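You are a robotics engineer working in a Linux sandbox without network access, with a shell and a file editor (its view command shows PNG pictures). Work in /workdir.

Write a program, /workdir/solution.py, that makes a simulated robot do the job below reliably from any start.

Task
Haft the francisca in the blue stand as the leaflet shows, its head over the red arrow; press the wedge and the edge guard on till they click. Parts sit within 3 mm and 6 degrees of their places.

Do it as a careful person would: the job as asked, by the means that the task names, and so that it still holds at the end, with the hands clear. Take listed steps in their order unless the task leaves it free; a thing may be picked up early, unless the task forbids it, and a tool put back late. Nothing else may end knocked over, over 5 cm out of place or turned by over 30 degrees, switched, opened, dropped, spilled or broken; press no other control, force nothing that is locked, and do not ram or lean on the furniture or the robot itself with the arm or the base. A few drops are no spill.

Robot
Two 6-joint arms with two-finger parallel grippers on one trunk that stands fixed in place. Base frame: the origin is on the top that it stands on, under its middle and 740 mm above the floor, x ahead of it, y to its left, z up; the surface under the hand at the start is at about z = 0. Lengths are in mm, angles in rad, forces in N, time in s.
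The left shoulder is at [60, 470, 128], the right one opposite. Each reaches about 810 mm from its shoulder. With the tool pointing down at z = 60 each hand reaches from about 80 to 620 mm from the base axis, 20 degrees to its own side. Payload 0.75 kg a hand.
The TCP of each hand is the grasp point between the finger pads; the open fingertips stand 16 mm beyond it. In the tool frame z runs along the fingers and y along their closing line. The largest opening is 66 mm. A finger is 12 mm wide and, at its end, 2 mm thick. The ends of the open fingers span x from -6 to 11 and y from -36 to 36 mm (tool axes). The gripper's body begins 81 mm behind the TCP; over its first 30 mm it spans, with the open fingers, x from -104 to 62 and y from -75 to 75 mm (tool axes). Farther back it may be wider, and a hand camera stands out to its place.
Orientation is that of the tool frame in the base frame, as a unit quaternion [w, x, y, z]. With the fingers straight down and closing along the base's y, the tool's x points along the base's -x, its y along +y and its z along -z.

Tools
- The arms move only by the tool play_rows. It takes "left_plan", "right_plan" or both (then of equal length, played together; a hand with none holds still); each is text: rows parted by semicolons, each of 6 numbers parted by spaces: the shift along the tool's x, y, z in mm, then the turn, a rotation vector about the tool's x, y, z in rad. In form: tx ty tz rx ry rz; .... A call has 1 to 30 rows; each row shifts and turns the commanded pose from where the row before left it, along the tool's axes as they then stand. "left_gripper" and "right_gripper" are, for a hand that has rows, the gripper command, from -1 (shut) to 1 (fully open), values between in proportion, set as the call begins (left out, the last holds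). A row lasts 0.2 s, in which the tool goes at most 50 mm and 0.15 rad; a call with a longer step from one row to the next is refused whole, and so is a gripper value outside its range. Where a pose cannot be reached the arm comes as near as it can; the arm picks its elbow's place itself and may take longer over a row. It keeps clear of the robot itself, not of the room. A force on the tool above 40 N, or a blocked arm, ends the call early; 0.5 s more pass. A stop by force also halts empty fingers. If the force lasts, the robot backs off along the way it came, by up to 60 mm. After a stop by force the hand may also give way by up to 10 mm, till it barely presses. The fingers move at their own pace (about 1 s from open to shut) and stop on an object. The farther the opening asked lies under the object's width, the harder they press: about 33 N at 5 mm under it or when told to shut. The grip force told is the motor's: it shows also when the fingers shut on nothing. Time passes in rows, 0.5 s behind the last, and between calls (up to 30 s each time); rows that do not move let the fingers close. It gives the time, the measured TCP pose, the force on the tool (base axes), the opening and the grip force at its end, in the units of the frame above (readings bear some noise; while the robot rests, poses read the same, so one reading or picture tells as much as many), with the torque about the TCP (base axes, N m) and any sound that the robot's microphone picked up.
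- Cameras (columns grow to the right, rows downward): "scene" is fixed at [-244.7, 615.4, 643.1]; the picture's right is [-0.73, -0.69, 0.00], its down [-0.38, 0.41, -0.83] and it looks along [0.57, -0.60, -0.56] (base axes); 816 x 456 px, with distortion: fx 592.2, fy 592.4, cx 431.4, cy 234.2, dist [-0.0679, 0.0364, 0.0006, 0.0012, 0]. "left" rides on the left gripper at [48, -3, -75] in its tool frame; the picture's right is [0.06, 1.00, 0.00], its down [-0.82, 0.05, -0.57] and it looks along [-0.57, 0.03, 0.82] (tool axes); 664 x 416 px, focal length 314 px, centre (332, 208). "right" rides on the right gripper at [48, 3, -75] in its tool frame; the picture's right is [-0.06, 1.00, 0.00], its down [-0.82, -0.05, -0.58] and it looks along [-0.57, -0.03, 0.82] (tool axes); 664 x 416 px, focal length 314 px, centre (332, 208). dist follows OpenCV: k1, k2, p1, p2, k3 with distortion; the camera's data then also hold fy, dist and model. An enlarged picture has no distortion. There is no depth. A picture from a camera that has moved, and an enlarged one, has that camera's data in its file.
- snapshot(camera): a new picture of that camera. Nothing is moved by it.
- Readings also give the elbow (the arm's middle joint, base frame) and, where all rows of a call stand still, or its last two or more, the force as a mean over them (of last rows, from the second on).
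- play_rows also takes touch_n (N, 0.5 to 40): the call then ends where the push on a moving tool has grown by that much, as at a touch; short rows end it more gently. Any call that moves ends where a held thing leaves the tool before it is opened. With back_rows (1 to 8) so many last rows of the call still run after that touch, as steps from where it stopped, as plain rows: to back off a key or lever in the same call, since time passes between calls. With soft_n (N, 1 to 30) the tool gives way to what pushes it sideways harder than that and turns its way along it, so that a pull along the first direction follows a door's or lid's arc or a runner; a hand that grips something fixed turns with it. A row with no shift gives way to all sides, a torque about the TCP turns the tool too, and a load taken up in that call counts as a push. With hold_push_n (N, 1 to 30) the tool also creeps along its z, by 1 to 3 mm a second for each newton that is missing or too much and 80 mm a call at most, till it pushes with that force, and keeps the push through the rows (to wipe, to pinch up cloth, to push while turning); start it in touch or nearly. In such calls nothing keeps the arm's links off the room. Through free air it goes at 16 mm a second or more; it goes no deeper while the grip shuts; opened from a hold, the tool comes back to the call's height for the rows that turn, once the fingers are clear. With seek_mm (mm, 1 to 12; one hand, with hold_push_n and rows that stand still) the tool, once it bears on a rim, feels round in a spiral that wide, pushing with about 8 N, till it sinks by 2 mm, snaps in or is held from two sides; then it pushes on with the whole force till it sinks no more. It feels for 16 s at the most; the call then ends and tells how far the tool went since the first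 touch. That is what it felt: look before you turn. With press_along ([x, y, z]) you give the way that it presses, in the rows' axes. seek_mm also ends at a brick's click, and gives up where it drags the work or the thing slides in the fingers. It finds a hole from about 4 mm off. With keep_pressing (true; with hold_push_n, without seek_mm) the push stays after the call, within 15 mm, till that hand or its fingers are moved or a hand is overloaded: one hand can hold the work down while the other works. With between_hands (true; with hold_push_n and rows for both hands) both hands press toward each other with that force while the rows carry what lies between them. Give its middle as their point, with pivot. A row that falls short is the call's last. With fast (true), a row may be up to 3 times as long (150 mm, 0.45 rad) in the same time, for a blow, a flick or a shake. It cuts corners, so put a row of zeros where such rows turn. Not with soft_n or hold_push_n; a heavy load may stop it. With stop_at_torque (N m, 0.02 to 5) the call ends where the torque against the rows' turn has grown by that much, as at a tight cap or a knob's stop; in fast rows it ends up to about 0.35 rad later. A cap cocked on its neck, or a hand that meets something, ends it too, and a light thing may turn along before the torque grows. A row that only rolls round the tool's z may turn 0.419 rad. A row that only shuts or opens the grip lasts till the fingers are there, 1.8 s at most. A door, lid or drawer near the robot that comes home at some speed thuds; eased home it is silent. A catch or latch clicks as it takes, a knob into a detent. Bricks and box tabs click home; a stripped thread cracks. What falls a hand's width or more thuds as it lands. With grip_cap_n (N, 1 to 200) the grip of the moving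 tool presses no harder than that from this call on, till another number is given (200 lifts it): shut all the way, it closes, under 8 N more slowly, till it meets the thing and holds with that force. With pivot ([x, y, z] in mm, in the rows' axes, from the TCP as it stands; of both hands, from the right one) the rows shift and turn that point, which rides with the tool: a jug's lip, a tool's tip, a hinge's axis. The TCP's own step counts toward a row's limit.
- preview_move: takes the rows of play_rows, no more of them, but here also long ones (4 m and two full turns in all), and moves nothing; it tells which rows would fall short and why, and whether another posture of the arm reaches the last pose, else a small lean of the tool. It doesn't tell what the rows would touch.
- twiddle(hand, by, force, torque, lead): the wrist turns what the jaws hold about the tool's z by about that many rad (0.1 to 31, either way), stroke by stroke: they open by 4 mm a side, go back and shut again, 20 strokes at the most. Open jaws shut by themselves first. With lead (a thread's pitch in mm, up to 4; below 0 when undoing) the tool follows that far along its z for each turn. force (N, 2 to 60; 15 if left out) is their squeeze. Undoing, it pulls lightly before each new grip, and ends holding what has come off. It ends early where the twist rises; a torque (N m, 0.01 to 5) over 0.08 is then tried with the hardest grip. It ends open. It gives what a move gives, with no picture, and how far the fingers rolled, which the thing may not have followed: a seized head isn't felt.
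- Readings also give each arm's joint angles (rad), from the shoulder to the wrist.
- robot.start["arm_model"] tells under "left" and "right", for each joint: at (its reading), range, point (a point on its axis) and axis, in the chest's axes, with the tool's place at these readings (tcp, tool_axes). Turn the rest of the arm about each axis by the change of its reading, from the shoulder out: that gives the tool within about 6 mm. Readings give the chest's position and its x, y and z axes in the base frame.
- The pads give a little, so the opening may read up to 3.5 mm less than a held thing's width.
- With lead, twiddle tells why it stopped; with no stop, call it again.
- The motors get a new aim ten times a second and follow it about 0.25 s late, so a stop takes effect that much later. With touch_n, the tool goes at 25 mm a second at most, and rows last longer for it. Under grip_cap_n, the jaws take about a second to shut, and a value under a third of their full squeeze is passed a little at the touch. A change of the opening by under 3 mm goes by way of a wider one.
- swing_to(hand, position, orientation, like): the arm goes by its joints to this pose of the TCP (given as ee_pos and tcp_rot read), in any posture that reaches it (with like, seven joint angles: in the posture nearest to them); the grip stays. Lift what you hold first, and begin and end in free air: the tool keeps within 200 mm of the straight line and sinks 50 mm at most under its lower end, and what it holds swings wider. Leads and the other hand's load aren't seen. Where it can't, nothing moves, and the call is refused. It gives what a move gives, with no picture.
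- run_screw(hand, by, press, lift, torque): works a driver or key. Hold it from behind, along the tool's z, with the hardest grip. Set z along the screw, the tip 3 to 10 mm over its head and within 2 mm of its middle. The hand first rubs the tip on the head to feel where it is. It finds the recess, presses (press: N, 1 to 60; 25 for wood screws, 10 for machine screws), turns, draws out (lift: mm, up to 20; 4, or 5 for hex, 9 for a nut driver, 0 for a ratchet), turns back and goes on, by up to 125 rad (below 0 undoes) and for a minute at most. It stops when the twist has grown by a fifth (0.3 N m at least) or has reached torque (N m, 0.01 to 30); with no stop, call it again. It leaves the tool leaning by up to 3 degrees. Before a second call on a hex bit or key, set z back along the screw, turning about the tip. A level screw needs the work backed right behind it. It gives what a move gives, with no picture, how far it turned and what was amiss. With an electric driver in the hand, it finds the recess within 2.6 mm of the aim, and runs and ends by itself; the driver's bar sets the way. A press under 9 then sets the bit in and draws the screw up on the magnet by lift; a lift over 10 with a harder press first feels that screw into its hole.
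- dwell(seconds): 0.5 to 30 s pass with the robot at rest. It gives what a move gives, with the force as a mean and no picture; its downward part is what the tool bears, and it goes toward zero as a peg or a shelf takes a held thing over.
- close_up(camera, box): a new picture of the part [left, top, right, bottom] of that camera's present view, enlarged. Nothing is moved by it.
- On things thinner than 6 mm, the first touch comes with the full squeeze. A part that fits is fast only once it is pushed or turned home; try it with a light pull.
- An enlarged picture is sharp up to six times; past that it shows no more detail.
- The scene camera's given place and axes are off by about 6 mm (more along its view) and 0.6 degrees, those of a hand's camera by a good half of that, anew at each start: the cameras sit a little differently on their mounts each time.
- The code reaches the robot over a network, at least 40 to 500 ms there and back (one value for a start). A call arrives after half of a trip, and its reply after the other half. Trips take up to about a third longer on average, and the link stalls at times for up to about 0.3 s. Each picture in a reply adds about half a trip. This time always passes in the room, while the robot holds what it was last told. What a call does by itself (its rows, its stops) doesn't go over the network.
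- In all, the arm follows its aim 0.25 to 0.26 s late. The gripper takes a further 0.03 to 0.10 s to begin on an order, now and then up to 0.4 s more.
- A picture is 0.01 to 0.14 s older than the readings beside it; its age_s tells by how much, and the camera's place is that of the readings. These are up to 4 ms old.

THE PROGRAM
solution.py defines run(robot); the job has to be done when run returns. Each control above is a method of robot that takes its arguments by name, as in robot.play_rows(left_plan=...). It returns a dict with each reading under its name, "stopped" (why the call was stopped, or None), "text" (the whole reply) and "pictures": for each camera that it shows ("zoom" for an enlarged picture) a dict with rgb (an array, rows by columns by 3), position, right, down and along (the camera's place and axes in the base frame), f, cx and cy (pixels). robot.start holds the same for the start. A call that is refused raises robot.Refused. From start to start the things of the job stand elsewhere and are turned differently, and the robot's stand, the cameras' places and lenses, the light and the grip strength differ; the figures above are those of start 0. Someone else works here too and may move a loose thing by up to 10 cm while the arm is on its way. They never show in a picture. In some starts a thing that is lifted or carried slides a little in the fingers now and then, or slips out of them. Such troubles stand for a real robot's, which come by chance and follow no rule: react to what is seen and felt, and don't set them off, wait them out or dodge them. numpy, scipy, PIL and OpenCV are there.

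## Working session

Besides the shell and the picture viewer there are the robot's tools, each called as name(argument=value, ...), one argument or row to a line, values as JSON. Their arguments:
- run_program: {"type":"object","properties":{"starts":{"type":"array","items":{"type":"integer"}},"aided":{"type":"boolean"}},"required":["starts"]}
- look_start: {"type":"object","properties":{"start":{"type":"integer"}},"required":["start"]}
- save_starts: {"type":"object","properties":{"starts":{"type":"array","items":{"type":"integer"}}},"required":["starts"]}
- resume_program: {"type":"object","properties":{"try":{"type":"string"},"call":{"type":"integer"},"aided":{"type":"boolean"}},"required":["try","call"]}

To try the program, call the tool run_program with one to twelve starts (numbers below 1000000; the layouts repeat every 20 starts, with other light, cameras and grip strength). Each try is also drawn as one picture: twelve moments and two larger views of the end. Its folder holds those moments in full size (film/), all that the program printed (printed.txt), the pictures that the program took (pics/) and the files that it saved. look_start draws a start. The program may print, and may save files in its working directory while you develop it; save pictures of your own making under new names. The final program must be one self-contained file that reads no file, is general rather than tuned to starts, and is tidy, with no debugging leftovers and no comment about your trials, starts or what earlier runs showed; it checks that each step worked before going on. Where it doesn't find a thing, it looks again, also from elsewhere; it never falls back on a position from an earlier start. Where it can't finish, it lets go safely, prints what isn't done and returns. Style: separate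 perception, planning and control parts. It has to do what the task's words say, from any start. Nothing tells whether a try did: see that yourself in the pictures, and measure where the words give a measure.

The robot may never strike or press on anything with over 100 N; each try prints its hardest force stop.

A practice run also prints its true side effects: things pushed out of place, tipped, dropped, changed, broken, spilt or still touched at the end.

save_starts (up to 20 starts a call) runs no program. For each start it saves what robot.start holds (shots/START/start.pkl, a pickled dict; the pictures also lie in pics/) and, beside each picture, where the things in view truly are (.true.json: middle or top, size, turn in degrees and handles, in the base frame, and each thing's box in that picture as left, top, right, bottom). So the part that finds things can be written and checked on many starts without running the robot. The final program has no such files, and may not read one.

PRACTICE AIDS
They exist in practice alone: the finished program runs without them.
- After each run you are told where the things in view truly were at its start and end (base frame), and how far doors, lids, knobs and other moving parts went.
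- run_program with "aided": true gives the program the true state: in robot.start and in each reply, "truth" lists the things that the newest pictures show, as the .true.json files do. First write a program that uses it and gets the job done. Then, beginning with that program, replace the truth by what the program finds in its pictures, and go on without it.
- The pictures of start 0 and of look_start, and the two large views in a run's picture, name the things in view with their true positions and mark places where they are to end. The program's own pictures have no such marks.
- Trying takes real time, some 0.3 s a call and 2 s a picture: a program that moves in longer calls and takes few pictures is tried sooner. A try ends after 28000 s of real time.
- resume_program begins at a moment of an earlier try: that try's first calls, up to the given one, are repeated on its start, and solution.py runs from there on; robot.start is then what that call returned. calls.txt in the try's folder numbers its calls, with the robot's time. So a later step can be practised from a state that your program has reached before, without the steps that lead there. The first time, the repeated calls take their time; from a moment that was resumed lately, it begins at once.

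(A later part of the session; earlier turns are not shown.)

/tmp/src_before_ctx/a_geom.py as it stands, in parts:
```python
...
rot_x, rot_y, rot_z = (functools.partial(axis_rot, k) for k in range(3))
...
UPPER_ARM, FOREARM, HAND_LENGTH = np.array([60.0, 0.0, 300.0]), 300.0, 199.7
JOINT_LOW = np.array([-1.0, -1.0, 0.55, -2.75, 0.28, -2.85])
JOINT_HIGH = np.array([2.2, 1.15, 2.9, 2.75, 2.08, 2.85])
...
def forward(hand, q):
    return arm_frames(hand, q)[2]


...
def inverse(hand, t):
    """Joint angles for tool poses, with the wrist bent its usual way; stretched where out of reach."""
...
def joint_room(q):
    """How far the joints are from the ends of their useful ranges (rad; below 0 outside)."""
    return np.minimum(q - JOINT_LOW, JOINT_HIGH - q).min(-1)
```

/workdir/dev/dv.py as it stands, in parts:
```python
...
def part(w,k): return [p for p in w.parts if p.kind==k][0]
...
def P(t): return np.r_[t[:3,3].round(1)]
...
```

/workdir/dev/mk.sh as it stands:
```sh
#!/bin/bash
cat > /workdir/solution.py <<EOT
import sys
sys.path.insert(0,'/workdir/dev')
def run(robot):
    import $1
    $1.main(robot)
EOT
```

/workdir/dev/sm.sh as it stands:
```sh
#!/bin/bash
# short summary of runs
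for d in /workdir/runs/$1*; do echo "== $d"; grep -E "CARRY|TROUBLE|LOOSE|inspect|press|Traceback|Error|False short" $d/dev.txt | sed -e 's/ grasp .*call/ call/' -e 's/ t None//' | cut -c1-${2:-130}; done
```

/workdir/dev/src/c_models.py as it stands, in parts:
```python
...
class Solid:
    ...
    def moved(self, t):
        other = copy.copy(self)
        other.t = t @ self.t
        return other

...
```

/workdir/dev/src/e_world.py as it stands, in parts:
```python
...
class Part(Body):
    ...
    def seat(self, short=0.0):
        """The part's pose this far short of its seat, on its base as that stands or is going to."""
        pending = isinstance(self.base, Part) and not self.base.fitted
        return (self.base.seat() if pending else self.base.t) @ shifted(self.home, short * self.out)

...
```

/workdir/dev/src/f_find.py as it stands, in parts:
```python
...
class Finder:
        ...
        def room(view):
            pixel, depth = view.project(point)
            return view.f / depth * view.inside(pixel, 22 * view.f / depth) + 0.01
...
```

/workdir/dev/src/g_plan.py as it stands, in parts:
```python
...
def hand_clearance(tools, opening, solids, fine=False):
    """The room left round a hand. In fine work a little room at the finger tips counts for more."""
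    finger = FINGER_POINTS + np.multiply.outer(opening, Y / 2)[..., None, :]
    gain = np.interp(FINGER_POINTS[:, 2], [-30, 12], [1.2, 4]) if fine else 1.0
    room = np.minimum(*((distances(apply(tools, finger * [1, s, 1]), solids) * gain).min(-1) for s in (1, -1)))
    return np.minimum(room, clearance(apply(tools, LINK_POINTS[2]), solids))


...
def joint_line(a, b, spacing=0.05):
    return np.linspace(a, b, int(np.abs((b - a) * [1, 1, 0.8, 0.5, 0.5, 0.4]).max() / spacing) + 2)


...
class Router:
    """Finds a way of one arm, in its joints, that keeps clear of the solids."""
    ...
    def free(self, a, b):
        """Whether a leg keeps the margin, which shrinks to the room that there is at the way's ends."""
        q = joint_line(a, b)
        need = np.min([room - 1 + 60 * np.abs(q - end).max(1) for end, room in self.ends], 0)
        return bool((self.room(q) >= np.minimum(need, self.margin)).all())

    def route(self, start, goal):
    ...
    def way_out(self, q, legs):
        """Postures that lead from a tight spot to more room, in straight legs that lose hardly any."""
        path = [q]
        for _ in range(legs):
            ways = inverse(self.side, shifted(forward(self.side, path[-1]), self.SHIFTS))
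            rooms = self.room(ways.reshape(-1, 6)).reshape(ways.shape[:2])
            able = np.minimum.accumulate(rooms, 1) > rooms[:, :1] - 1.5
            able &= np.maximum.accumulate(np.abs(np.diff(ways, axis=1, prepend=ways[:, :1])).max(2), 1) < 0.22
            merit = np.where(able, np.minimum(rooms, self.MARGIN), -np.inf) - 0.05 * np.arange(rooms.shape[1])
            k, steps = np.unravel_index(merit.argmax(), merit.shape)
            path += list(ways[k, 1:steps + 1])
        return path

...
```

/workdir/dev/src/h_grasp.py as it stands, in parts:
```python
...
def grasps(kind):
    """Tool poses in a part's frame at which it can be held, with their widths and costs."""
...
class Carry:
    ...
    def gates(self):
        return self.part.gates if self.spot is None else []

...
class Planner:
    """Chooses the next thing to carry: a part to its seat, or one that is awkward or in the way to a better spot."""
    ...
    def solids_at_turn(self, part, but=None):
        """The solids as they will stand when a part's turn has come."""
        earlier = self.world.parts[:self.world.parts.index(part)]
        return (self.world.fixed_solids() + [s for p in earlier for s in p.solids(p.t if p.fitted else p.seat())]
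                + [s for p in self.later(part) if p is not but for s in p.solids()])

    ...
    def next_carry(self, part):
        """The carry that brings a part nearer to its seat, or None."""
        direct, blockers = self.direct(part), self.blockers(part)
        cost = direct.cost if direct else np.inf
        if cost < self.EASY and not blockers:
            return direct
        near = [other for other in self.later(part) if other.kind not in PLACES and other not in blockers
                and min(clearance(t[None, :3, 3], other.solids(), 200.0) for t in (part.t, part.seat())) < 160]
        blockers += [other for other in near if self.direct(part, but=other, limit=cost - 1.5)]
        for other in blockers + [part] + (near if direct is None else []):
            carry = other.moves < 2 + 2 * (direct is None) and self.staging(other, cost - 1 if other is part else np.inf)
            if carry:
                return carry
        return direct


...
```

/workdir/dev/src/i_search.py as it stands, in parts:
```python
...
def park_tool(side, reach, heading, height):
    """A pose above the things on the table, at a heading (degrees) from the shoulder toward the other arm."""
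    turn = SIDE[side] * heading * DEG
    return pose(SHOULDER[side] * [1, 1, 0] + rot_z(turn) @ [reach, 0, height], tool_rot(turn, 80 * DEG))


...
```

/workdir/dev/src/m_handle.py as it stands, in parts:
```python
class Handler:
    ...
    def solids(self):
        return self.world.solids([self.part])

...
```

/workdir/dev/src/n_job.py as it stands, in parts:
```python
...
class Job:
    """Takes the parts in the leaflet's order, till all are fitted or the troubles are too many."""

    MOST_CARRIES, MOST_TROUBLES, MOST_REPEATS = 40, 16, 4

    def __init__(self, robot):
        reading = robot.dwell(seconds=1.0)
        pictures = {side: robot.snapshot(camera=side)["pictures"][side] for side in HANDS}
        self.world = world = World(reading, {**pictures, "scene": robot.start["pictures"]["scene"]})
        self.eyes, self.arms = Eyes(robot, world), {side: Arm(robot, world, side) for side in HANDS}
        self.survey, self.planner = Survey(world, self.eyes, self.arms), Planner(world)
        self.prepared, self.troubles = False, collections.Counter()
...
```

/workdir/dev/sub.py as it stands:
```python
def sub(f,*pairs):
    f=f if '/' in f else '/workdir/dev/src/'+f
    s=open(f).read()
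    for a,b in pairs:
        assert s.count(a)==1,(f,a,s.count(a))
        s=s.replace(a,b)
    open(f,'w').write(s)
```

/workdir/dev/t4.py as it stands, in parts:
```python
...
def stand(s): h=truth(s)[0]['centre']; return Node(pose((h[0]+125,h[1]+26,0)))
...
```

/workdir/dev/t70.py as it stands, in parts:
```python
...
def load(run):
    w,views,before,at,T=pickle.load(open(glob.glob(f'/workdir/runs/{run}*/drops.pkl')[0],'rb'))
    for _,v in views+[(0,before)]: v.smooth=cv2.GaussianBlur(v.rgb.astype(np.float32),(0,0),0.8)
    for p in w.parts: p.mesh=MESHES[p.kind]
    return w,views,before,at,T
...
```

```bash
cd /workdir/dev; ls /workdir/runs/044_start135/state* /workdir/runs/044_start138/state* | tr '\n' ' '; cat > t98.py <<'EOF'
from dv import *
import collections
for run,st in (('044_start135',int(sys.argv[1])),('044_start138',int(sys.argv[2]))):
    k,n,w,*_=pickle.load(open(f'/workdir/runs/{run}/state{st:02d}.pkl','rb')); p=part(w,'head'); p.known=True; p.mesh=MESHES["head"]; w.walls=[x.moved(w.stand.t) for x in WALLS]; pl=Planner(w); S=pl.solids_at_turn(p)
    print(run,n,P(w.stand.t),P(p.t),p.t[:3,:3].round(2).T, P(w.leaflet.t))
    tools,widths,costs=grasps('head'); zc=np.abs(tools[:,2,1])>0.9; print(len(tools),zc.sum())
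    for side in HANDS:
        for i in np.nonzero(zc)[0]:
            t=p.t@tools[i]
            if t[2,2]>-0.1: continue
            g=p.seat()@tools[i]; h=p.seat(p.gates[0]+30)@tools[i]
            r=[joint_room(inverse(side,x)) for x in (t,g,h)]
            if min(r)>-0.05: print(side,tools[i][:3,2].round(2),tools[i][:3,1].round(0),P(tools[i]).round(0),np.round(r,2),'pick',hand_clearance(t[None],widths[i:i+1]+10,S,True).round(1),'seat',hand_clearance(g[None],widths[i:i+1]+10,S,True).round(1))
EOF
grep -n STATE /workdir/runs/044_start135/dev.txt | tail -8;  grep -n STATE /workdir/runs/044_start138/dev.txt | tail -10
```

```text
/workdir/runs/044_start135/state01.pkl /workdir/runs/044_start135/state02.pkl /workdir/runs/044_start135/state03.pkl /workdir/runs/044_start135/state04.pkl /workdir/runs/044_start135/state05.pkl /workdir/runs/044_start135/state06.pkl /workdir/runs/044_start135/state07.pkl /workdir/runs/044_start135/state08.pkl /workdir/runs/044_start135/state09.pkl /workdir/runs/044_start135/state10.pkl /workdir/runs/044_start135/state11.pkl /workdir/runs/044_start135/state12.pkl /workdir/runs/044_start135/state13.pkl /workdir/runs/044_start135/state14.pkl /workdir/runs/044_start138/state01.pkl /workdir/runs/044_start138/state02.pkl /workdir/runs/044_start138/state03.pkl /workdir/runs/044_start138/state04.pkl /workdir/runs/044_start138/state05.pkl /workdir/runs/044_start138/state06.pkl /workdir/runs/044_start138/state07.pkl /workdir/runs/044_start138/state08.pkl /workdir/runs/044_start138/state09.pkl /workdir/runs/044_start138/state10.pkl /workdir/runs/044_start138/state11.pkl /workdir/runs/044_start138/state12.pkl /workdir/runs/044_start138/state13.pkl /workdir/runs/044_start138/state14.pkl /workdir/runs/044_start138/state15.pkl /workdir/runs/044_start138/state16.pkl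 /workdir/runs/044_start138/state17.pkl 220:STATE 7 call 305
243:STATE 8 call 339
270:STATE 9 call 377
291:STATE 10 call 400
303:STATE 11 call 422
305:STATE 12 call 422
310:STATE 13 call 425
314:STATE 14 call 426
208:STATE 8 call 289
235:STATE 9 call 325
246:STATE 10 call 344
265:STATE 11 call 372
276:STATE 12 call 393
287:STATE 13 call 412
298:STATE 14 call 431
300:STATE 15 call 431
305:STATE 16 call 434
309:STATE 17 call 435
```

```bash
cd /workdir/dev; python t98.py 11 14; sed -n 235,300p /workdir/runs/044_start138/dev.txt | cut -c1-200 | head -34
```

```text
044_start135 422 [265.3  79.2   0. ] [361.2  23.2  15.1] [[ 0.33  0.94 -0.09]
 [-0.04 -0.09 -1.  ]
 [-0.94  0.33  0.01]] [480.5 213.9  -0. ]
645 48
left [0.2  0.98 0.05] [-0.  0.  1.] [ 38. -12.  24.] [0.38 0.63 0.63] pick [-1.8] seat [30.]
left [0. 1. 0.] [-0.  0.  1.] [ 40. -12.  25.] [0.49 0.52 0.52] pick [-1.7] seat [30.]
left [-0.2   0.98 -0.05] [-0.  0.  1.] [ 43. -11.  26.] [0.6  0.36 0.34] pick [-1.3] seat [30.]
left [-0.39  0.91 -0.11] [-0.  0.  1.] [ 45. -10.  26.] [0.44 0.19 0.15] pick [-2.9] seat [30.]
left [0. 1. 0.] [ 0.  0. -1.] [ 34. -12.  23.] [0.56 0.49 0.26] pick [-1.8] seat [30.]
left [0.2  0.98 0.05] [ 0.  0. -1.] [ 31. -11.  23.] [0.44 0.61 0.36] pick [-1.3] seat [29.6]
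left [-0.39  0.91 -0.11] [ 0.  0. -1.] [ 39. -12.  25.] [0.45 0.19 0.04] pick [-1.2] seat [30.]
left [-0.2   0.98 -0.05] [ 0.  0. -1.] [ 36. -12.  24.] [0.61 0.36 0.16] pick [-1.6] seat [30.]
left [0.2  0.98 0.05] [-0.  0.  1.] [ 38. -10.  25.] [0.38 0.63 0.64] pick [-1.9] seat [29.3]
left [0. 1. 0.] [-0.  0.  1.] [ 40. -10.  25.] [0.49 0.52 0.52] pick [-1.7] seat [30.]
left [-0.2   0.98 -0.05] [-0.  0.  1.] [42. -9. 26.] [0.6  0.36 0.34] pick [-1.4] seat [30.]
left [-0.39  0.91 -0.11] [-0.  0.  1.] [44. -8. 26.] [0.44 0.2  0.16] pick [-3.6] seat [30.]
left [0. 1. 0.] [ 0.  0. -1.] [ 34. -10.  23.] [0.56 0.49 0.26] pick [-1.9] seat [30.]
left [0.2  0.98 0.05] [ 0.  0. -1.] [32. -9. 23.] [0.44 0.61 0.36] pick [-1.3] seat [27.]
left [-0.39  0.91 -0.11] [ 0.  0. -1.] [ 38. -11.  24.] [0.45 0.19 0.04] pick [-1.9] seat [30.]
left [-0.2   0.98 -0.05] [ 0.  0. -1.] [ 36. -10.  24.] [0.61 0.36 0.16] pick [-1.7] seat [30.]
left [0.2  0.98 0.05] [-0.  0.  1.] [39. -9. 25.] [0.38 0.64 0.64] pick [-1.9] seat [26.4]
left [0. 1. 0.] [-0.  0.  1.] [40. -8. 25.] [0.49 0.52 0.52] pick [-1.8] seat [30.]
left [-0.2   0.98 -0.05] [-0.  0.  1.] [42. -7. 26.] [0.59 0.37 0.34] pick [-1.6] seat [30.]
left [0. 1. 0.] [ 0.  0. -1.] [34. -8. 23.] [0.56 0.49 0.26] pick [-2.] seat [30.]
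left [0.2  0.98 0.05] [ 0.  0. -1.] [32. -7. 23.] [0.44 0.61 0.36] pick [-1.4] seat [23.5]
left [-0.39  0.91 -0.11] [ 0.  0. -1.] [37. -9. 24.] [0.45 0.2  0.05] pick [-2.6] seat [30.]
left [-0.2   0.98 -0.05] [ 0.  0. -1.] [35. -9. 24.] [0.61 0.37 0.16] pick [-1.8] seat [30.]
right [0.2  0.98 0.05] [ 0.  0. -1.] [ 31. -11.  23.] [0.05 0.28 0.02] pick [-1.3] seat [29.6]
right [0.2  0.98 0.05] [ 0.  0. -1.] [32. -9. 23.] [0.05 0.28 0.03] pick [-1.3] seat [27.]
right [0.2  0.98 0.05] [ 0.  0. -1.] [32. -7. 23.] [0.05 0.29 0.03] pick [-1.4] seat [23.5]
044_start138 431 [315.4  30.8   0. ] [ 418.2 -351.    16.5] [[-0.98  0.2  -0.02]
 [-0.02  0.01  1.  ]
 [ 0.2   0.98 -0.  ]] [554.4 251.8  -0. ]
645 48
STATE 9 call 325
CARRY head right cost 1.7 spot None w 12 open 34 back 50 grasp [54.   0.  28.5] call 325 t None
  travel left [422. 406. 351.] err 3.0 call 326
  travel right [ 349. -295.  110.] err 2.3 call 329
   fit 47 head [0.79] E[-0.8 -0.1 -0.7] y-1 t1/91 L 0.99 arm 1.6/0.3
   fit 48 head [0.73] E[-0.8 -0.5  0.2] y-1 t1/91 L 0.91 arm 0.5/0.1
  take [ 0.4  0.5  0.9 -0.   0.  -0.3] width 14.6
   hold 49 0.88 [ 0.3  0.3 -0.5 -0.3 -2.1 -0.2] 14.6 E[-0.4 -0.6  1.1] y30 t1/91
  FORCED DROP head [ 350.  -226.3  109. ]
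  !! TROUBLE the head was let fall call 340
  !! TROUBLE the head has slipped out of the fingers call 342
STATE 10 call 344
  travel right [ 423. -407.  350.] err 2.0 call 345
  travel right [ 319. -419.  301.] err 1.8 call 348
  locate right True [-0.8  0.4  0.2  0.   0.1  0. ]
  travel right [ 287. -169.  153.] err 1.5 call 351
  locate right True [ 1.2  0.4 -0.7  0.1 -0.2 -0. ]
  identify 4 [ 350. -302.   21.] 2 True
 found 
    guard [ 338.3 -455.7   13.4] E[ 0.3 -0.7 -0.5] y0 t0/0 stand [315.4  30.8   0. ] call 353
CARRY guard right cost 0.0 spot [ 500.  -440.    13.4] w 15 open 37 back 50 grasp [2.1 0.  8.5] call 353 t None
  travel right [ 334. -456.   72.] err 2.6 call 355
   fit 50 guard [0.76] E[ 1.3 -0.1 -0.5] y-0 t0/0 L 1.09 arm 0.9/0.3
   fit 51 guard [0.64] E[ 1.9 -0.3 -0.5] y-0 t0/0 L 0.97 arm 0.4/0.1
  take [ 0.9 -0.3  0.   0.1 -0.1  0.1] width 14.0
   hold 52 0.98 [-0.4 -0.4  0.8  0.   0.6 -0.2] 14.0 E[2.6 0.4 0.3] y-0 t1/0
  travel right [ 501. -439.   60.] err 1.5 call 364
   hold 53 0.88 [ 0.6  0.1  2.1 -0.  -1.3  0.1] 14.0 E[3.3 0.7 2.2] y-1 t1/1
  press 2 short 2.2 off 0.8 turn 0.5 [-7.4 -1.5 15.9] ['thud', 'thud']
   fit 54 guard [0.75] E[ 2.2  0.6 -0.7] y-0 t0/0 L 1.08 arm 0.2/0.0
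STATE 11 call 372
CARRY guard right cost 0.0 spot [ 500.  -440.    13.4] w 15 open 37 back 50 grasp [3.5 0.  8. ] call 372 t None
  travel right [ 504. -441.   72.] err 2.0 call 374
   fit 55 guard [0.76] E[ 1.9  0.4 -0.7] y-0 t0/0 L 1.09 arm 0.2/0.0
```

```bash
cd /workdir/dev; grep -n "TROUBLE\|CARRY\|FORCED\|STATE" /workdir/runs/044_start112/dev.txt | tail -24 | cut -c1-190; ./sm.sh 044_start131 | grep -v "press\|inspect"; grep -i "leaflet\|side eff" /workdir/runs/044_start112/printed.txt | head
```

```text
201:CARRY head right cost 1.9 spot None w 11 open 33 back 50 grasp [60.   0.  28.5] call 288 t None
220:STATE 8 call 317
223:CARRY wedge right cost 1.4 spot None w 20 open 42 back 50 grasp [ 0.  -1.9 42.5] call 321 t None
245:STATE 9 call 357
246:CARRY guard right cost 0.0 spot None w 15 open 37 back 50 grasp [2.1 0.  8.5] call 357 t None
253:  FORCED DROP guard [ 362.2 -111.9  100.1]
254:  !! TROUBLE the guard was let fall call 374
255:  !! TROUBLE the guard has slipped out of the fingers call 376
256:STATE 10 call 378
265:CARRY guard right cost 4.8 spot [ 460.  -380.    49.2] w 28 open 50 back 50 grasp [-26.5   9.9   0. ] call 388 t None
268:STATE 11 call 392
269:CARRY guard right cost 4.6 spot [ 460.  -300.    49.2] w 28 open 50 back 50 grasp [12.6 -8.7  0. ] call 392 t None
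272:STATE 12 call 398
273:CARRY guard left cost 7.7 spot [  40.  -160.    49.2] w 28 open 39 back 50 grasp [11.9 -7.2  0. ] call 398 t None
277:STATE 13 call 404
278:  !! TROUBLE no hand can take the guard from where it lies call 404
279:STATE 14 call 404
288:  !! TROUBLE no hand can take the guard from where it lies call 415
289:STATE 15 call 415
298:  !! TROUBLE no hand can take the guard from where it lies call 426
299:STATE 16 call 426
308:CARRY guard right cost 12.0 spot [ 460.  -220.    49.2] w 28 open 39 back 50 grasp [-23.5 -12.    0. ] call 436 t None
318:STATE 17 call 458
319:CARRY guard right cost 1.3 spot None w 15 open 37 back 50 grasp [-27.1   0.    5.1] call 458 t None
== /workdir/runs/044_start131
  !! TROUBLE the right arm finds no clear way call 34
CARRY grip left cost 0.4 spot [ 60. 160.  45.] w 37 open 59 back 50 call 43
CARRY grip left cost 0.4 spot [ 60. 160.  45.] w 37 open 59 back 50 call 47
CARRY guard left cost 3.5 spot [  80.  -160.    49.2] w 15 open 26 back 50 call 66
CARRY haft left cost 0.8 spot None w 30 open 52 back 50 call 90
  !! TROUBLE the haft was let fall call 104
  !! TROUBLE the haft has slipped out of the fingers call 106
CARRY haft right cost 0.5 spot None w 30 open 52 back 50 call 119
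CARRY haft left cost 1.6 spot None w 30 open 52 back 50 call 124
CARRY haft right cost 3.1 spot None w 30 open 52 back 50 call 129
  !! TROUBLE the haft does not lie in the fingers as it should call 151
  !! TROUBLE the haft is not where it was thought to be call 165
CARRY haft right cost 2.5 spot None w 30 open 52 back 50 call 170
CARRY haft right cost 4.1 spot None w 30 open 52 back 50 call 173
CARRY ring left cost 3.4 spot None w 29 open 51 back 50 call 208
CARRY grip left cost 0.6 spot None w 30 open 52 back 50 call 254
CARRY ring right cost 2.1 spot None w 29 open 51 back 50 call 300
CARRY collar left cost 0.3 spot None w 25 open 47 back 50 call 340
CARRY head right cost 3.3 spot None w 11 open 33 back 50 call 373
  !! TROUBLE the right arm was stopped: stopped in row 5 (right hand): the force on the tool passed its limit at 45 N (the reading
  !! TROUBLE the right arm was stopped: stopped in row 4 (right hand): the force on the tool passed its limit at 48 N (the reading
CARRY wedge right cost 3.1 spot None w 6 open 28 back 50 call 417
  !! TROUBLE the wedge was let fall call 431
  !! TROUBLE the wedge has slipped out of the fingers call 433
CARRY wedge right cost 4.6 spot None w 20 open 31 back 50 call 447
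CARRY wedge right cost 2.0 spot None w 20 open 42 back 50 call 450
CARRY guard right cost 0.1 spot None w 15 open 37 back 50 call 487
```

```bash
cd /workdir/dev; sed -n 256,312p /workdir/runs/044_start112/dev.txt | cut -c1-170; grep -n -A32 "CARRY head" /workdir/runs/044_start131/dev.txt | cut -c1-200
```

```text
STATE 10 call 378
  travel right [ 424. -405.  351.] err 1.6 call 379
  travel right [ 179. -142.  304.] err 4.7 call 382
  locate right True [ 0.1  0.2 -1.3 -0.1 -0.2  0.2]
  travel right [ 454. -173.  148.] err 3.0 call 386
  locate right True [ 2.4 -1.4 -1.3 -0.1  0.2 -0. ]
  identify 8 [316. -95.  16.] 2 True
 found 
    guard [314.5 -93.2  16.6] E[0.6 2.8 3.6] y0 t82/118 stand [264.7  32.1   0. ] call 388
CARRY guard right cost 4.8 spot [ 460.  -380.    49.2] w 28 open 50 back 50 grasp [-26.5   9.9   0. ] call 388 t None
  travel right [ 279. -126.   70.] err 3.1 call 391
   fit 54 guard [0.75] E[-1.7  3.5 -1.3] y0 t88/118 L 1.06 arm 3.3/0.5
STATE 11 call 392
CARRY guard right cost 4.6 spot [ 460.  -300.    49.2] w 28 open 50 back 50 grasp [12.6 -8.7  0. ] call 392 t None
  travel right [318. -80.  59.] err 5.8 call 397
   fit 55 guard [0.54] E[-1.6 -0.5 -4.7] y0 t84/118 L 0.84 arm 3.2/0.3
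STATE 12 call 398
CARRY guard left cost 7.7 spot [  40.  -160.    49.2] w 28 open 39 back 50 grasp [11.9 -7.2  0. ] call 398 t None
  travel right [ 423. -402.  350.] err 3.9 call 399
  travel left [328. -80.  47.] err 4.8 call 403
   fit 56 guard [0.66] E[0.  2.4 0.3] y-0 t60/118 L 0.98 arm 1.4/0.3
STATE 13 call 404
  !! TROUBLE no hand can take the guard from where it lies call 404
STATE 14 call 404
  travel left [423. 405. 349.] err 1.3 call 405
  travel right [ 320. -280.  299.] err 1.2 call 408
  locate right True [-1.4  0.5  0.6 -0.3 -0.2  0.2]
  travel right [171.  -7. 148.] err 4.3 call 413
  locate right True [ 2.7  2.7 -3.2  0.1 -0.   0.3]
  identify 8 [316. -95.  11.] 2 True
 found 
    guard [313.5 -92.5  12.2] E[-0.4  3.4 -0.8] y-0 t65/118 stand [264.7  32.1   0. ] call 415
  !! TROUBLE no hand can take the guard from where it lies call 415
STATE 15 call 415
  travel right [ 424. -406.  346.] err 4.4 call 417
  travel right [ 319. -279.  299.] err 1.7 call 419
  locate right True [-1.3  0.4  0.5 -0.2 -0.2  0.2]
  travel right [173.  -7. 148.] err 3.4 call 424
  locate right True [ 2.6  2.1 -3.1  0.1 -0.1  0.2]
  identify 8 [310. -91.  16.] 2 True
 found 
    guard [314.3 -91.7  11.4] E[ 0.4  4.3 -1.6] y1 t65/118 stand [264.7  32.1   0. ] call 426
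  !! TROUBLE no hand can take the guard from where it lies call 426
STATE 16 call 426
  travel right [ 423. -406.  347.] err 3.6 call 428
  travel right [ 318. -279.  299.] err 2.2 call 430
  locate right True [-1.   0.3  0.6 -0.2 -0.1  0.1]
  travel right [173. -17. 163.] err 3.3 call 434
  locate right True [ 2.   1.9 -2.8  0.1  0.   0.2]
  identify 8 [316. -94.  11.] 2 True
 found 
    guard [313.4 -94.3  15.5] E[-0.6  1.7  2.4] y0 t57/118 stand [264.7  32.1   0. ] call 436
CARRY guard right cost 12.0 spot [ 460.  -220.    49.2] w 28 open 39 back 50 grasp [-23.5 -12.    0. ] call 436 t None
  travel right [355. -96.  61.] err 6.5 call 439
   fit 57 guard [0.78] E[ 0.7 -0.1  2.6] y2 t61/118 L 1.10 arm 4.2/0.4
   fit 58 guard [0.74] E[0.2 0.1 2. ] y1 t62/118 L 1.06 arm 1.2/0.1
  take [-1.7 -3.7 -7.2  0.2 -0.2  0.5] width 26.7
270:CARRY head right cost 3.3 spot None w 11 open 33 back 50 grasp [63.1  0.  33.1] call 373 t None
271-  travel left [425. 408. 348.] err 3.4 call 374
272-  travel right [ 352. -288.   80.] err 3.5 call 378
273-   fit 59 head [0.5] E[-0.6 -1.5  1.8] y-1 t1/91 L 0.63 arm 1.0/0.2
274-   fit 60 head [0.48] E[-0.5 -2.9  1.8] y-1 t1/91 L 0.61 arm 0.7/0.1
275-  take [ 0.3 -0.7 -0.3  0.1  0.1  0.1] width 13.4
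276-   hold 61 0.5 [  4.6   2.2 -11.7  -0.3  -6.9  -1.9] 13.0 E[-0.4 -2.5 -3. ] y-88 t8/90
277-  travel right [317.  15. 336.] err 3.2 call 387
278-  travel left [221.  74. 298.] err 2.8 call 388
279-  locate left False [ 0.  0.  0. -0.  0.  0.]
280-   hold  0.51 [-3.3  6.1  9.1  0.4  5.2 -2.8] 13.0 E[ 2.5 -0.9 -0.3] y-2 t6/97
281-   fit 62 head [0.44 0.45 0.57] E[-0.2 -2.1 -1. ] y1 t6/97 haft [0.   0.59 0.62] E[ 0.2 -1.6 -1.7] y-1 t0/0 L 0.63 arm 4.5/0.3 0.8/1.2
282-   blind None [(131, 0), (124, 151), (318, 204)]
283-  measure gate 50.7 short 76.4 off 4.9 turn 5.8 lean 0
284-   hold  0.52 [-1.5  0.3 -0.3 -0.2 -0.5 -0.1] 13.0 E[ 0.7 -1.8 -1. ] y17 t0/91
285-   fit 63 head [0.39 0.5  0.56] E[-1.3 -1.7 -0.8] y17 t1/91 haft [0.  0.6 0.6] E[-0.8 -1.3 -0.8] y-1 t0/0 L 0.61 arm 0.6/0.1 1.9/1.3
286-   blind None [(122, 0), (119, 150), (315, 201)]
287-  measure gate 50.7 short 73.1 off 1.0 turn 1.2 lean 0
288-  aligned 9 short 58.6 off 0.8 turn 0.4
289-  advance 38.7 True short 38.9 off 0.7 turn 0.4 [ 0.4  1.3 -0.1]
290-  advance 7 True short 7.6 off 0.7 turn 0.6 [1.7 0.9 0.7]
291-  press 2 short 0.7 off 0.8 turn 0.8 [1.5 0.9 2.1] []
292-   fit 64 head [0.51 0.47 0.64] E[-1.3 -2.4 -0.7] y-7 t2/93 haft [0.24 0.57 0.62] E[-0.7 -1.6  0. ] y-1 t1/1 L 0.72 arm 2.4/0.2 3.3/0.1
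293-  inspect True short -0.1 off 0.1 turn 1.4 twists [-0.9 -4.  -1.6  0.1 -0.6  0.5]
294-STATE 15 call 408
295-  travel left [426. 408. 347.] err 3.8 call 409
296-  !! TROUBLE the right arm was stopped: stopped in row 5 (right hand): the force on the tool passed its limit at 45 N (the readings are from after the stop); the commanded pose is now the measured
297-STATE 16 call 410
298-  !! TROUBLE the right arm was stopped: stopped in row 4 (right hand): the force on the tool passed its limit at 48 N (the readings are from after the stop); the commanded pose is now the measured
299-STATE 17 call 412
300-  travel right [ 426. -407.  350.] err 2.1 call 415
301-CARRY wedge right cost 3.1 spot None w 6 open 28 back 50 grasp [ 8.1  0.  40.2] call 417 t None
302-  travel right [ 265. -219.   86.] err 1.0 call 419
```

```bash
cd /workdir/dev; sed -n 108,171p src/a_geom.py; cat src/i_search.py src/l_survey.py
```

```text
    return np.linalg.norm(d[:3]), np.linalg.norm(d[3:])


def spread(x0, x1, y0, y1, z, nx, ny):
    """A level grid of points."""
    return np.array([(x, y, z) for x in np.linspace(x0, x1, nx) for y in np.linspace(y0, y1, ny)], float)


def tool_rot(heading, pitch, roll=0.0):
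    """Tool axes for fingers that point along a heading, pitched below the level."""
    return rot_z(heading) @ rot_y(np.pi / 2 + pitch) @ rot_z(roll)


HANDS = ("left", "right")
OTHER = {"left": "right", "right": "left"}
SIDE = {"left": -1.0, "right": 1.0}
SHOULDER = {"left": np.array([60.0, 470.0, 128.0]), "right": np.array([60.0, -470.0, 128.0])}
UPPER_ARM, FOREARM, HAND_LENGTH = np.array([60.0, 0.0, 300.0]), 300.0, 199.7
JOINT_LOW = np.array([-1.0, -1.0, 0.55, -2.75, 0.28, -2.85])
JOINT_HIGH = np.array([2.2, 1.15, 2.9, 2.75, 2.08, 2.85])


def arm_frames(hand, q):
    """Frames of the upper arm, the forearm and the tool for six joint angles."""
    s, q = SIDE[hand], np.moveaxis(q, -1, 0)
    upper = rot_z(s * q[0]) @ rot_y(q[1])
    elbow = SHOULDER[hand] + upper @ UPPER_ARM
    fore = upper @ rot_y(q[2])
    tool = fore @ rot_z(s * q[3]) @ rot_y(q[4]) @ rot_z(s * q[5])
    tcp = elbow + fore[..., 2] * FOREARM + tool[..., 2] * HAND_LENGTH
    return pose(SHOULDER[hand], upper), pose(elbow, fore), pose(tcp, tool)


def forward(hand, q):
    return arm_frames(hand, q)[2]


def jacobian(hand, q):
    """Shift and turn of the tool, in the base's axes, for each joint's turn."""
    s = SIDE[hand]
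    upper, fore, tool = arm_frames(hand, q)
    wrist = fore[:3, 3] + fore[:3, 2] * FOREARM
    axes = np.array([s * Z, upper[:3, 1], upper[:3, 1], s * fore[:3, 2],
                     (fore[:3, :3] @ rot_z(s * q[3]))[:, 1], s * tool[:3, 2]])
    points = np.array([upper[:3, 3], upper[:3, 3], fore[:3, 3], wrist, wrist, wrist])
    return np.vstack([cross(axes, tool[:3, 3] - points).T, axes.T])


def inverse(hand, t):
    """Joint angles for tool poses, with the wrist bent its usual way; stretched where out of reach."""
    s = SIDE[hand]
    w = t[..., :3, 3] - t[..., :3, 2] * HAND_LENGTH - SHOULDER[hand]
    heading, out = np.arctan2(w[..., 1], w[..., 0]), np.hypot(w[..., 0], w[..., 1])
    a, lean = np.linalg.norm(UPPER_ARM), np.arctan2(UPPER_ARM[0], UPPER_ARM[2])
    bend = np.arccos(np.clip(((w * w).sum(-1) - a * a - FOREARM ** 2) / (2 * a * FOREARM), -1, 1))
    lift = np.arctan2(out, w[..., 2]) - np.arctan2(FOREARM * np.sin(bend), a + FOREARM * np.cos(bend)) - lean
    m = np.swapaxes(rot_z(heading) @ rot_y(lift + bend + lean), -1, -2) @ t[..., :3, :3]
    return np.stack([s * heading, lift, bend + lean, s * np.arctan2(m[..., 1, 2], m[..., 0, 2]),
                     np.arccos(np.clip(m[..., 2, 2], -1, 1)), s * np.arctan2(m[..., 2, 1], -m[..., 2, 0])], -1)


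def joint_room(q):
    """How far the joints are from the ends of their useful ranges (rad; below 0 outside)."""
    return np.minimum(q - JOINT_LOW, JOINT_HIGH - q).min(-1)


PARKS = ((370, 10, 350), (360, 55, 370), (200, 3, 330))
UNSEEN_THINGS, UNSEEN_LEAFLET = Solid(-100, 700, -600, 600, 0, 105), Solid(290, 700, -600, 600, 0, 275)


def watch_tools(arm, carry, solids, across=None):
    """Tool poses from which the idle hand sees a part go in: along the closing line unless across another one."""
    sights = [carry.mouth(carry.goal(gate)).mean(0) for gate in carry.gates]
    ghosts = [solid for tool in [*line(carry.tool(carry.hover), carry.tool(0), 60), carry.place_corners()[-1]]
              for solid in arm_solids(carry.side, tool, OPEN / 2)]
    along = carry.tool(0)[:3, 1] if across is None else None
    return viewpoints(arm, sights, solids + ghosts, across, along, rise=0.45 * (carry.part.kind in TUBES))


def raised_tool(arm):
    """A pose above everything on the table, as straight above the tool as the joints allow."""
    home = unit((SHOULDER[arm.side] - arm.t[:3, 3]) * [1, 1, 0])
    tools = shifted(arm.t, np.outer(np.arange(0, 200, 10), home) + (335 - arm.t[2, 3]) * Z)
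    return tools[np.argmax(joint_room(inverse(arm.side, tools)) > 0)]


def park_tool(side, reach, heading, height):
    """A pose above the things on the table, at a heading (degrees) from the shoulder toward the other arm."""
    turn = SIDE[side] * heading * DEG
    return pose(SHOULDER[side] * [1, 1, 0] + rot_z(turn) @ [reach, 0, height], tool_rot(turn, 80 * DEG))


def calibration_tools(arm, stand):
    """For each of some unlike postures, tool poses from which the stand is in view."""
    sign = SIDE[arm.side]
    return [camera_tools(arm, stand[:3, 3] + [-20, -sign * aside, 0], (350, 300, 260), [pitch * DEG],
                         sign * np.array([heading, heading + 15, heading - 15]) * DEG)
            for heading, pitch, aside in ((60, 95, 0), (15, 75, 0), (100, 65, 0), (60, 105, 170))]


class Coverage:
    """How much each spot of the table still needs to be looked at."""

    def __init__(self, world, middle, radius):
        grid = np.array([(x, y, 20.0) for x in range(-60, 661, 30) for y in range(-570, 571, 30)])
        self.spots = grid[distances(grid, world.fixed_solids()) > 5]
        self.need = np.exp(-(np.linalg.norm(self.spots - middle, axis=1) / radius) ** 4)

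    def worth(self, eyes):
        """How good a look at each spot a camera at each of these places can have."""
        rays = eyes[:, None] - self.spots
        ranges = np.linalg.norm(rays, axis=2)
        return np.clip((750 - ranges) / 300, 0, 1) * np.clip(rays[..., 2] / ranges * 2.5 - 0.8, 0, 1)

    def mark(self, view, bodies):
        self.need *= 1 - 0.85 * self.worth(view.t[None, :3, 3])[0] * view.shows(self.spots, bodies, 15)

    def tools(self, arm, solids):
        """The tool poses from which a hand's camera sees most of what is needed, and how much that is."""
        places = np.array(list(itertools.product(range(40, 541, 70), range(-490, 491, 70), (220, 300))), float)
        out = places - SHOULDER[arm.side]
        tools = np.vstack([pose(places, tool_rot(np.arctan2(out[:, 1], out[:, 0]), pitch * DEG, roll * DEG))
                           for pitch in (70, 90, 110) for roll in (-60, 0, 60)])
        tools = tools[joint_room(inverse(arm.side, tools)) > 0.1]
        cameras = tools @ arm.mount.t
        local = apply(inv(cameras), self.spots)
        u, v = np.moveaxis(local[..., :2] / np.maximum(local[..., 2:], 1), -1, 0)
        free = (np.abs(v) < 0.58) & (np.abs(u) < np.where(v < -0.3, 0.95, 0.33 + 0.35 * v))
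        gain = (free * self.worth(cameras[:, :3, 3])) @ self.need
        best = np.argsort(-gain)[:80]
        best = best[arm_clearance(arm.side, inverse(arm.side, tools[best]), OPEN, solids) > 25][:6]
        return list(tools[best]), gain[best].max(initial=0)


class Survey:
    """Moves the cameras about till the fixtures and the missing parts are found."""

    def __init__(self, world, eyes, arms):
        self.world, self.eyes, self.arms = world, eyes, arms
        self.finder, self.coverage, self.calibrated, self.earlier = None, None, False, {}

    def find_fixtures(self):
        """Finds the stand and the leaflet with the scene camera, moving the arms out of its sight."""
        world, views = self.world, [self.eyes.view("scene").freeze(self.world.scene)]
        world.unknown = [UNSEEN_THINGS, UNSEEN_LEAFLET]
        for arm in self.arms.values():
            arm.anchor()
            arm.go(raised_tool(arm.state), 30.0)
        for place in PARKS:
            for arm in self.arms.values():
                arm.park(place)
            views.append(self.eyes.view("scene").freeze(world.scene))
            if find_stand(world, views) and find_leaflet(world, views):
                world.scene.expect(world.scene.t, 1.5, 0.2)
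                world.walls = [wall.moved(world.stand.t) for wall in WALLS]
                return
        raise Trouble("the stand or the leaflet is not to be seen")

    def explore(self):
        """Finds the fixtures, calibrates the hands on them, and finds the loose parts."""
        world = self.world
        self.find_fixtures()
        for part in world.parts:
            part.put(world.stand.t @ PLACES.get(part.kind, pose()), mm=[2, 2, 1], deg=4)
            part.known = part.examined = part.kind in PLACES
        self.begin(world.stand.t[:3, 3] - 30 * X, 600)
        for side, arm in self.arms.items():
            located = 0
            for tools in calibration_tools(arm.state, world.stand.t):
                with contextlib.suppress(Trouble):
                    located += self.look(side, tools[arm_clearance(side, inverse(side, tools), OPEN, arm.obstacles()) > 25])
            if not located:
                raise Trouble("the %s hand's camera does not find the stand" % side)
        self.calibrated = True
        self.search()

    def overview(self):
        """A view of the scene camera with both arms out of the way."""
        for arm in self.arms.values():
            arm.park()
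        return self.eyes.view("scene").freeze(self.world.scene)

    def remember(self, part):
        """Keeps a view from before a wooden part is first moved, since it would hardly show on wood if it fell."""
        if part.kind in ("haft", "wedge") and part.kind not in self.earlier:
            self.earlier[part.kind] = self.overview()

    def find_again(self, part):
        """Looks for a part that is not where it was thought to be, at first near there."""
        self.begin(part.t[:3, 3] * [1, 1, 0], 220)
        self.search()

    def begin(self, middle, radius):
        self.world.unknown = [UNSEEN_THINGS]
        self.finder, self.coverage = Finder(self.world, self.overview(), self.earlier), Coverage(self.world, middle, radius)

    def look(self, side, tools):
        """Takes a view from the first of the tool poses that can be reached, and enlarges what it brings up."""
        make_room(self.arms, side)
        self.arms[side].travel(*tools[:4])
        view, finder = self.eyes.view(side), self.finder
        located = self.eyes.locate_hand(side, view)
        if located or self.arms[side].state.doubt < 0.8 * DEG:
            node = Node(view.t, 1.5, 0.4)
            finder.wide.append(view.freeze(node))
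            self.coverage.mark(view, self.world.fixtures)
            for point, border in finder.wishes(view):
                close = [other for other in finder.close if other.inside(other.project(point)[0], 2.8 * border - 78)]
                if len(close) < 3 and all(other.chain != view.chain for other in close) and view.project(point)[1] < 520:
                    finder.close.append(self.eyes.zoom(side, point[None], border).freeze(node))
        return located

    def next_look(self, sighting):
        """A hand and its tool poses for a new view of a sighting, or else of the table where least is known."""
        found = []
        for side, arm in self.arms.items():
            solids = self.world.solids()
            if sighting:
                _, point, views = sighting
                tools = viewpoints(arm.state, [point], solids, point - views[-1].t[:3, 3], rise=0.45, ranges=(240, 300))
                found.append((len(tools), side, tools))
            else:
                tools, gain = self.coverage.tools(arm.state, solids)
                found.append((gain, side, tools))
        return max(found, key=first)[1:]

    def search(self):
        world, missing, visited = self.world, self.finder.missing(), []
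        for count in range(24):
            left = self.finder.solve()
            if not self.finder.missing():
                break
            if count in (6, 15):
                self.coverage = Coverage(world, world.stand.t[:3, 3], 900)
            left = [s for s in left if sum(np.linalg.norm(s[1] - point) < 30 for point in visited) < 2 and count % 3 < 2]
            visited += [point for _, point, _ in left[:1]]
            with contextlib.suppress(Trouble):
                self.look(*self.next_look(left[0] if left else None))
        else:
            raise Trouble("cannot find the " + " and the ".join(part.kind for part in self.finder.missing()))
        for part in missing:
            lay_flat(world, part)
        world.unknown, self.finder = [], None
```

```bash
cd /workdir/dev; python - <<'EOF'
from sub import sub
sub('a_geom.py',('''    """How far the joints are from the ends of their useful ranges (rad; below 0 outside)."""
    return np.minimum(q - JOINT_LOW, JOINT_HIGH - q).min(-1)
''','''    """How far the joints are from their limits, or from bringing the wrist over the shoulder (rad; below 0 beyond)."""
    out = (rot_y(q[..., 1]) @ UPPER_ARM)[..., 0] + FOREARM * np.sin(q[..., 1] + q[..., 2])
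    return np.minimum(np.minimum(q - JOINT_LOW, JOINT_HIGH - q).min(-1), (out - 70) / 200)
'''))
sub('g_plan.py',('''        q = joint_line(a, b)
        need = np.min([room - 1 + 60 * np.abs(q - end).max(1) for end, room in self.ends], 0)
        return bool((self.room(q) >= np.minimum(need, self.margin)).all())
''','''        for spacing in (0.05, 0.015):
            q = joint_line(a, b, spacing)
            rooms, need = self.room(q), np.min([room - 1 + 60 * np.abs(q - end).max(1) for end, room in self.ends], 0)
            if (rooms < np.minimum(need - 2 * (spacing < 0.05), self.margin)).any() or rooms.min() > 15:
                break
        return bool((rooms >= np.minimum(need - 2 * (spacing < 0.05), self.margin)).all())
'''),
('''        for _ in range(legs):
            ways''','''        for _ in range(legs or 2 * int(self.room(q[None])[0] < 10)):
            ways'''))
sub('h_grasp.py',("other.moves < 2 + 2 * (direct is None) and","other.moves < (2 if direct or other in near else 4) and"))
sub('n_job.py',("40, 16, 4","40, 20, 5"))
EOF
python - <<'EOF'
import sys; sys.path.insert(0,'/workdir/dev')
from sub import sub
sub('g_plan.py',('''        for spacing in (0.05, 0.015):
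            q = joint_line(a, b, spacing)
            rooms, need = self.room(q), np.min([room - 1 + 60 * np.abs(q - end).max(1) for end, room in self.ends], 0)
            if (rooms < np.minimum(need - 2 * (spacing < 0.05), self.margin)).any() or rooms.min() > 15:
                break
        return bool((rooms >= np.minimum(need - 2 * (spacing < 0.05), self.margin)).all())
''','''        for spacing, leeway in ((0.05, 1), (0.015, 3)):
            q = joint_line(a, b, spacing)
            rooms = self.room(q)
            need = np.min([room - leeway + 60 * np.abs(q - end).max(1) for end, room in self.ends], 0)
            if (rooms < np.minimum(need, self.margin - leeway + 1)).any():
                return False
            if rooms.min() > 15:
                break
        return True
'''))
EOF
cat > t99.py <<'EOF'
from dv import *
for run,st in (('044_start131',15),('044_start147',8),('044_start112',8),('044_start119',9),('043_start111',8)):
    fs=sorted(glob.glob(f'/workdir/runs/{run}/state*.pkl'))
    f=f'/workdir/runs/{run}/state{st:02d}.pkl'
    if not os.path.exists(f): print('none',f); continue
    k,n,w,*_=pickle.load(open(f,'rb'))
    for p in w.parts: p.mesh=MESHES[p.kind]
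    a=w.arms['right']; t0=time.time()
    R=Router('right',a.width,w.solids()+w.arms['left'].solids()); q=R.route(a.posture,inverse('right',park_tool('right',*PARKS[0])))
    print(run,round(time.time()-t0,1),P(a.t),a.width,q is not None and (len(q),R.room(q)[:14].round(0),P(forward('right',q[8])),joint_room(q).min().round(2)))
EOF
python t99.py; timeout 550 python t30.py 0 7 11 15 19
```

```text
044_start131 0.2 [314.8 -33.9 265.4] 24.2 (30, array([ 6.,  8.,  8.,  8.,  8.,  8.,  8., 12., 12., 21., 21., 30., 30., 30.]), array([314.8, -73.9, 265.4]), np.float64(0.28))
044_start147 0.0 [289.4 -62.1 283. ] 65.9 (15, array([30., 30., 30., 30., 30., 30., 30., 30., 30., 30., 30., 30., 30., 30.]), array([ 407. , -242. ,  315.5]), np.float64(0.17))
044_start112 0.3 [262.6 -46.5 296. ] 23.9 (42, array([ 6., 12., 12., 20., 20., 26., 26., 30., 30., 28., 30., 30., 30., 30.]), array([262.6, -46.5, 336. ]), np.float64(0.0))
044_start119 0.0 [ 403.3 -287.4   78.6] 32.7 (22, array([29., 30., 30., 30., 30., 30., 30., 30., 30., 30., 30., 30., 30., 30.]), array([ 404. , -302. ,  150.4]), np.float64(0.27))
043_start111 0.0 [ 304.3 -109.4  376.8] 66.1 (13, array([30., 30., 30., 30., 30., 30., 30., 30., 30., 30., 30., 30., 30.]), array([ 412.6, -297.8,  350.9]), np.float64(0.28))
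0 23 |
7 24 ring>[ 340 -160    7] l 4.9; |; haft r 5.0
11 24 grip>[ 60 160  45] l 0.4; |
15 20 |; wedge l 5.4
19 17 guard>[ 120 -140   49] r 3.6; |; wedge l 4.9
```

```bash
cd /workdir/dev; mv drop.json drop.off.json; ls resume.txt 2>/dev/null; ./mk.sh full; cat ../solution.py | head -20
```

```text
import sys
sys.path.insert(0,'/workdir/dev')
def run(robot):
    import full
    full.main(robot)
```

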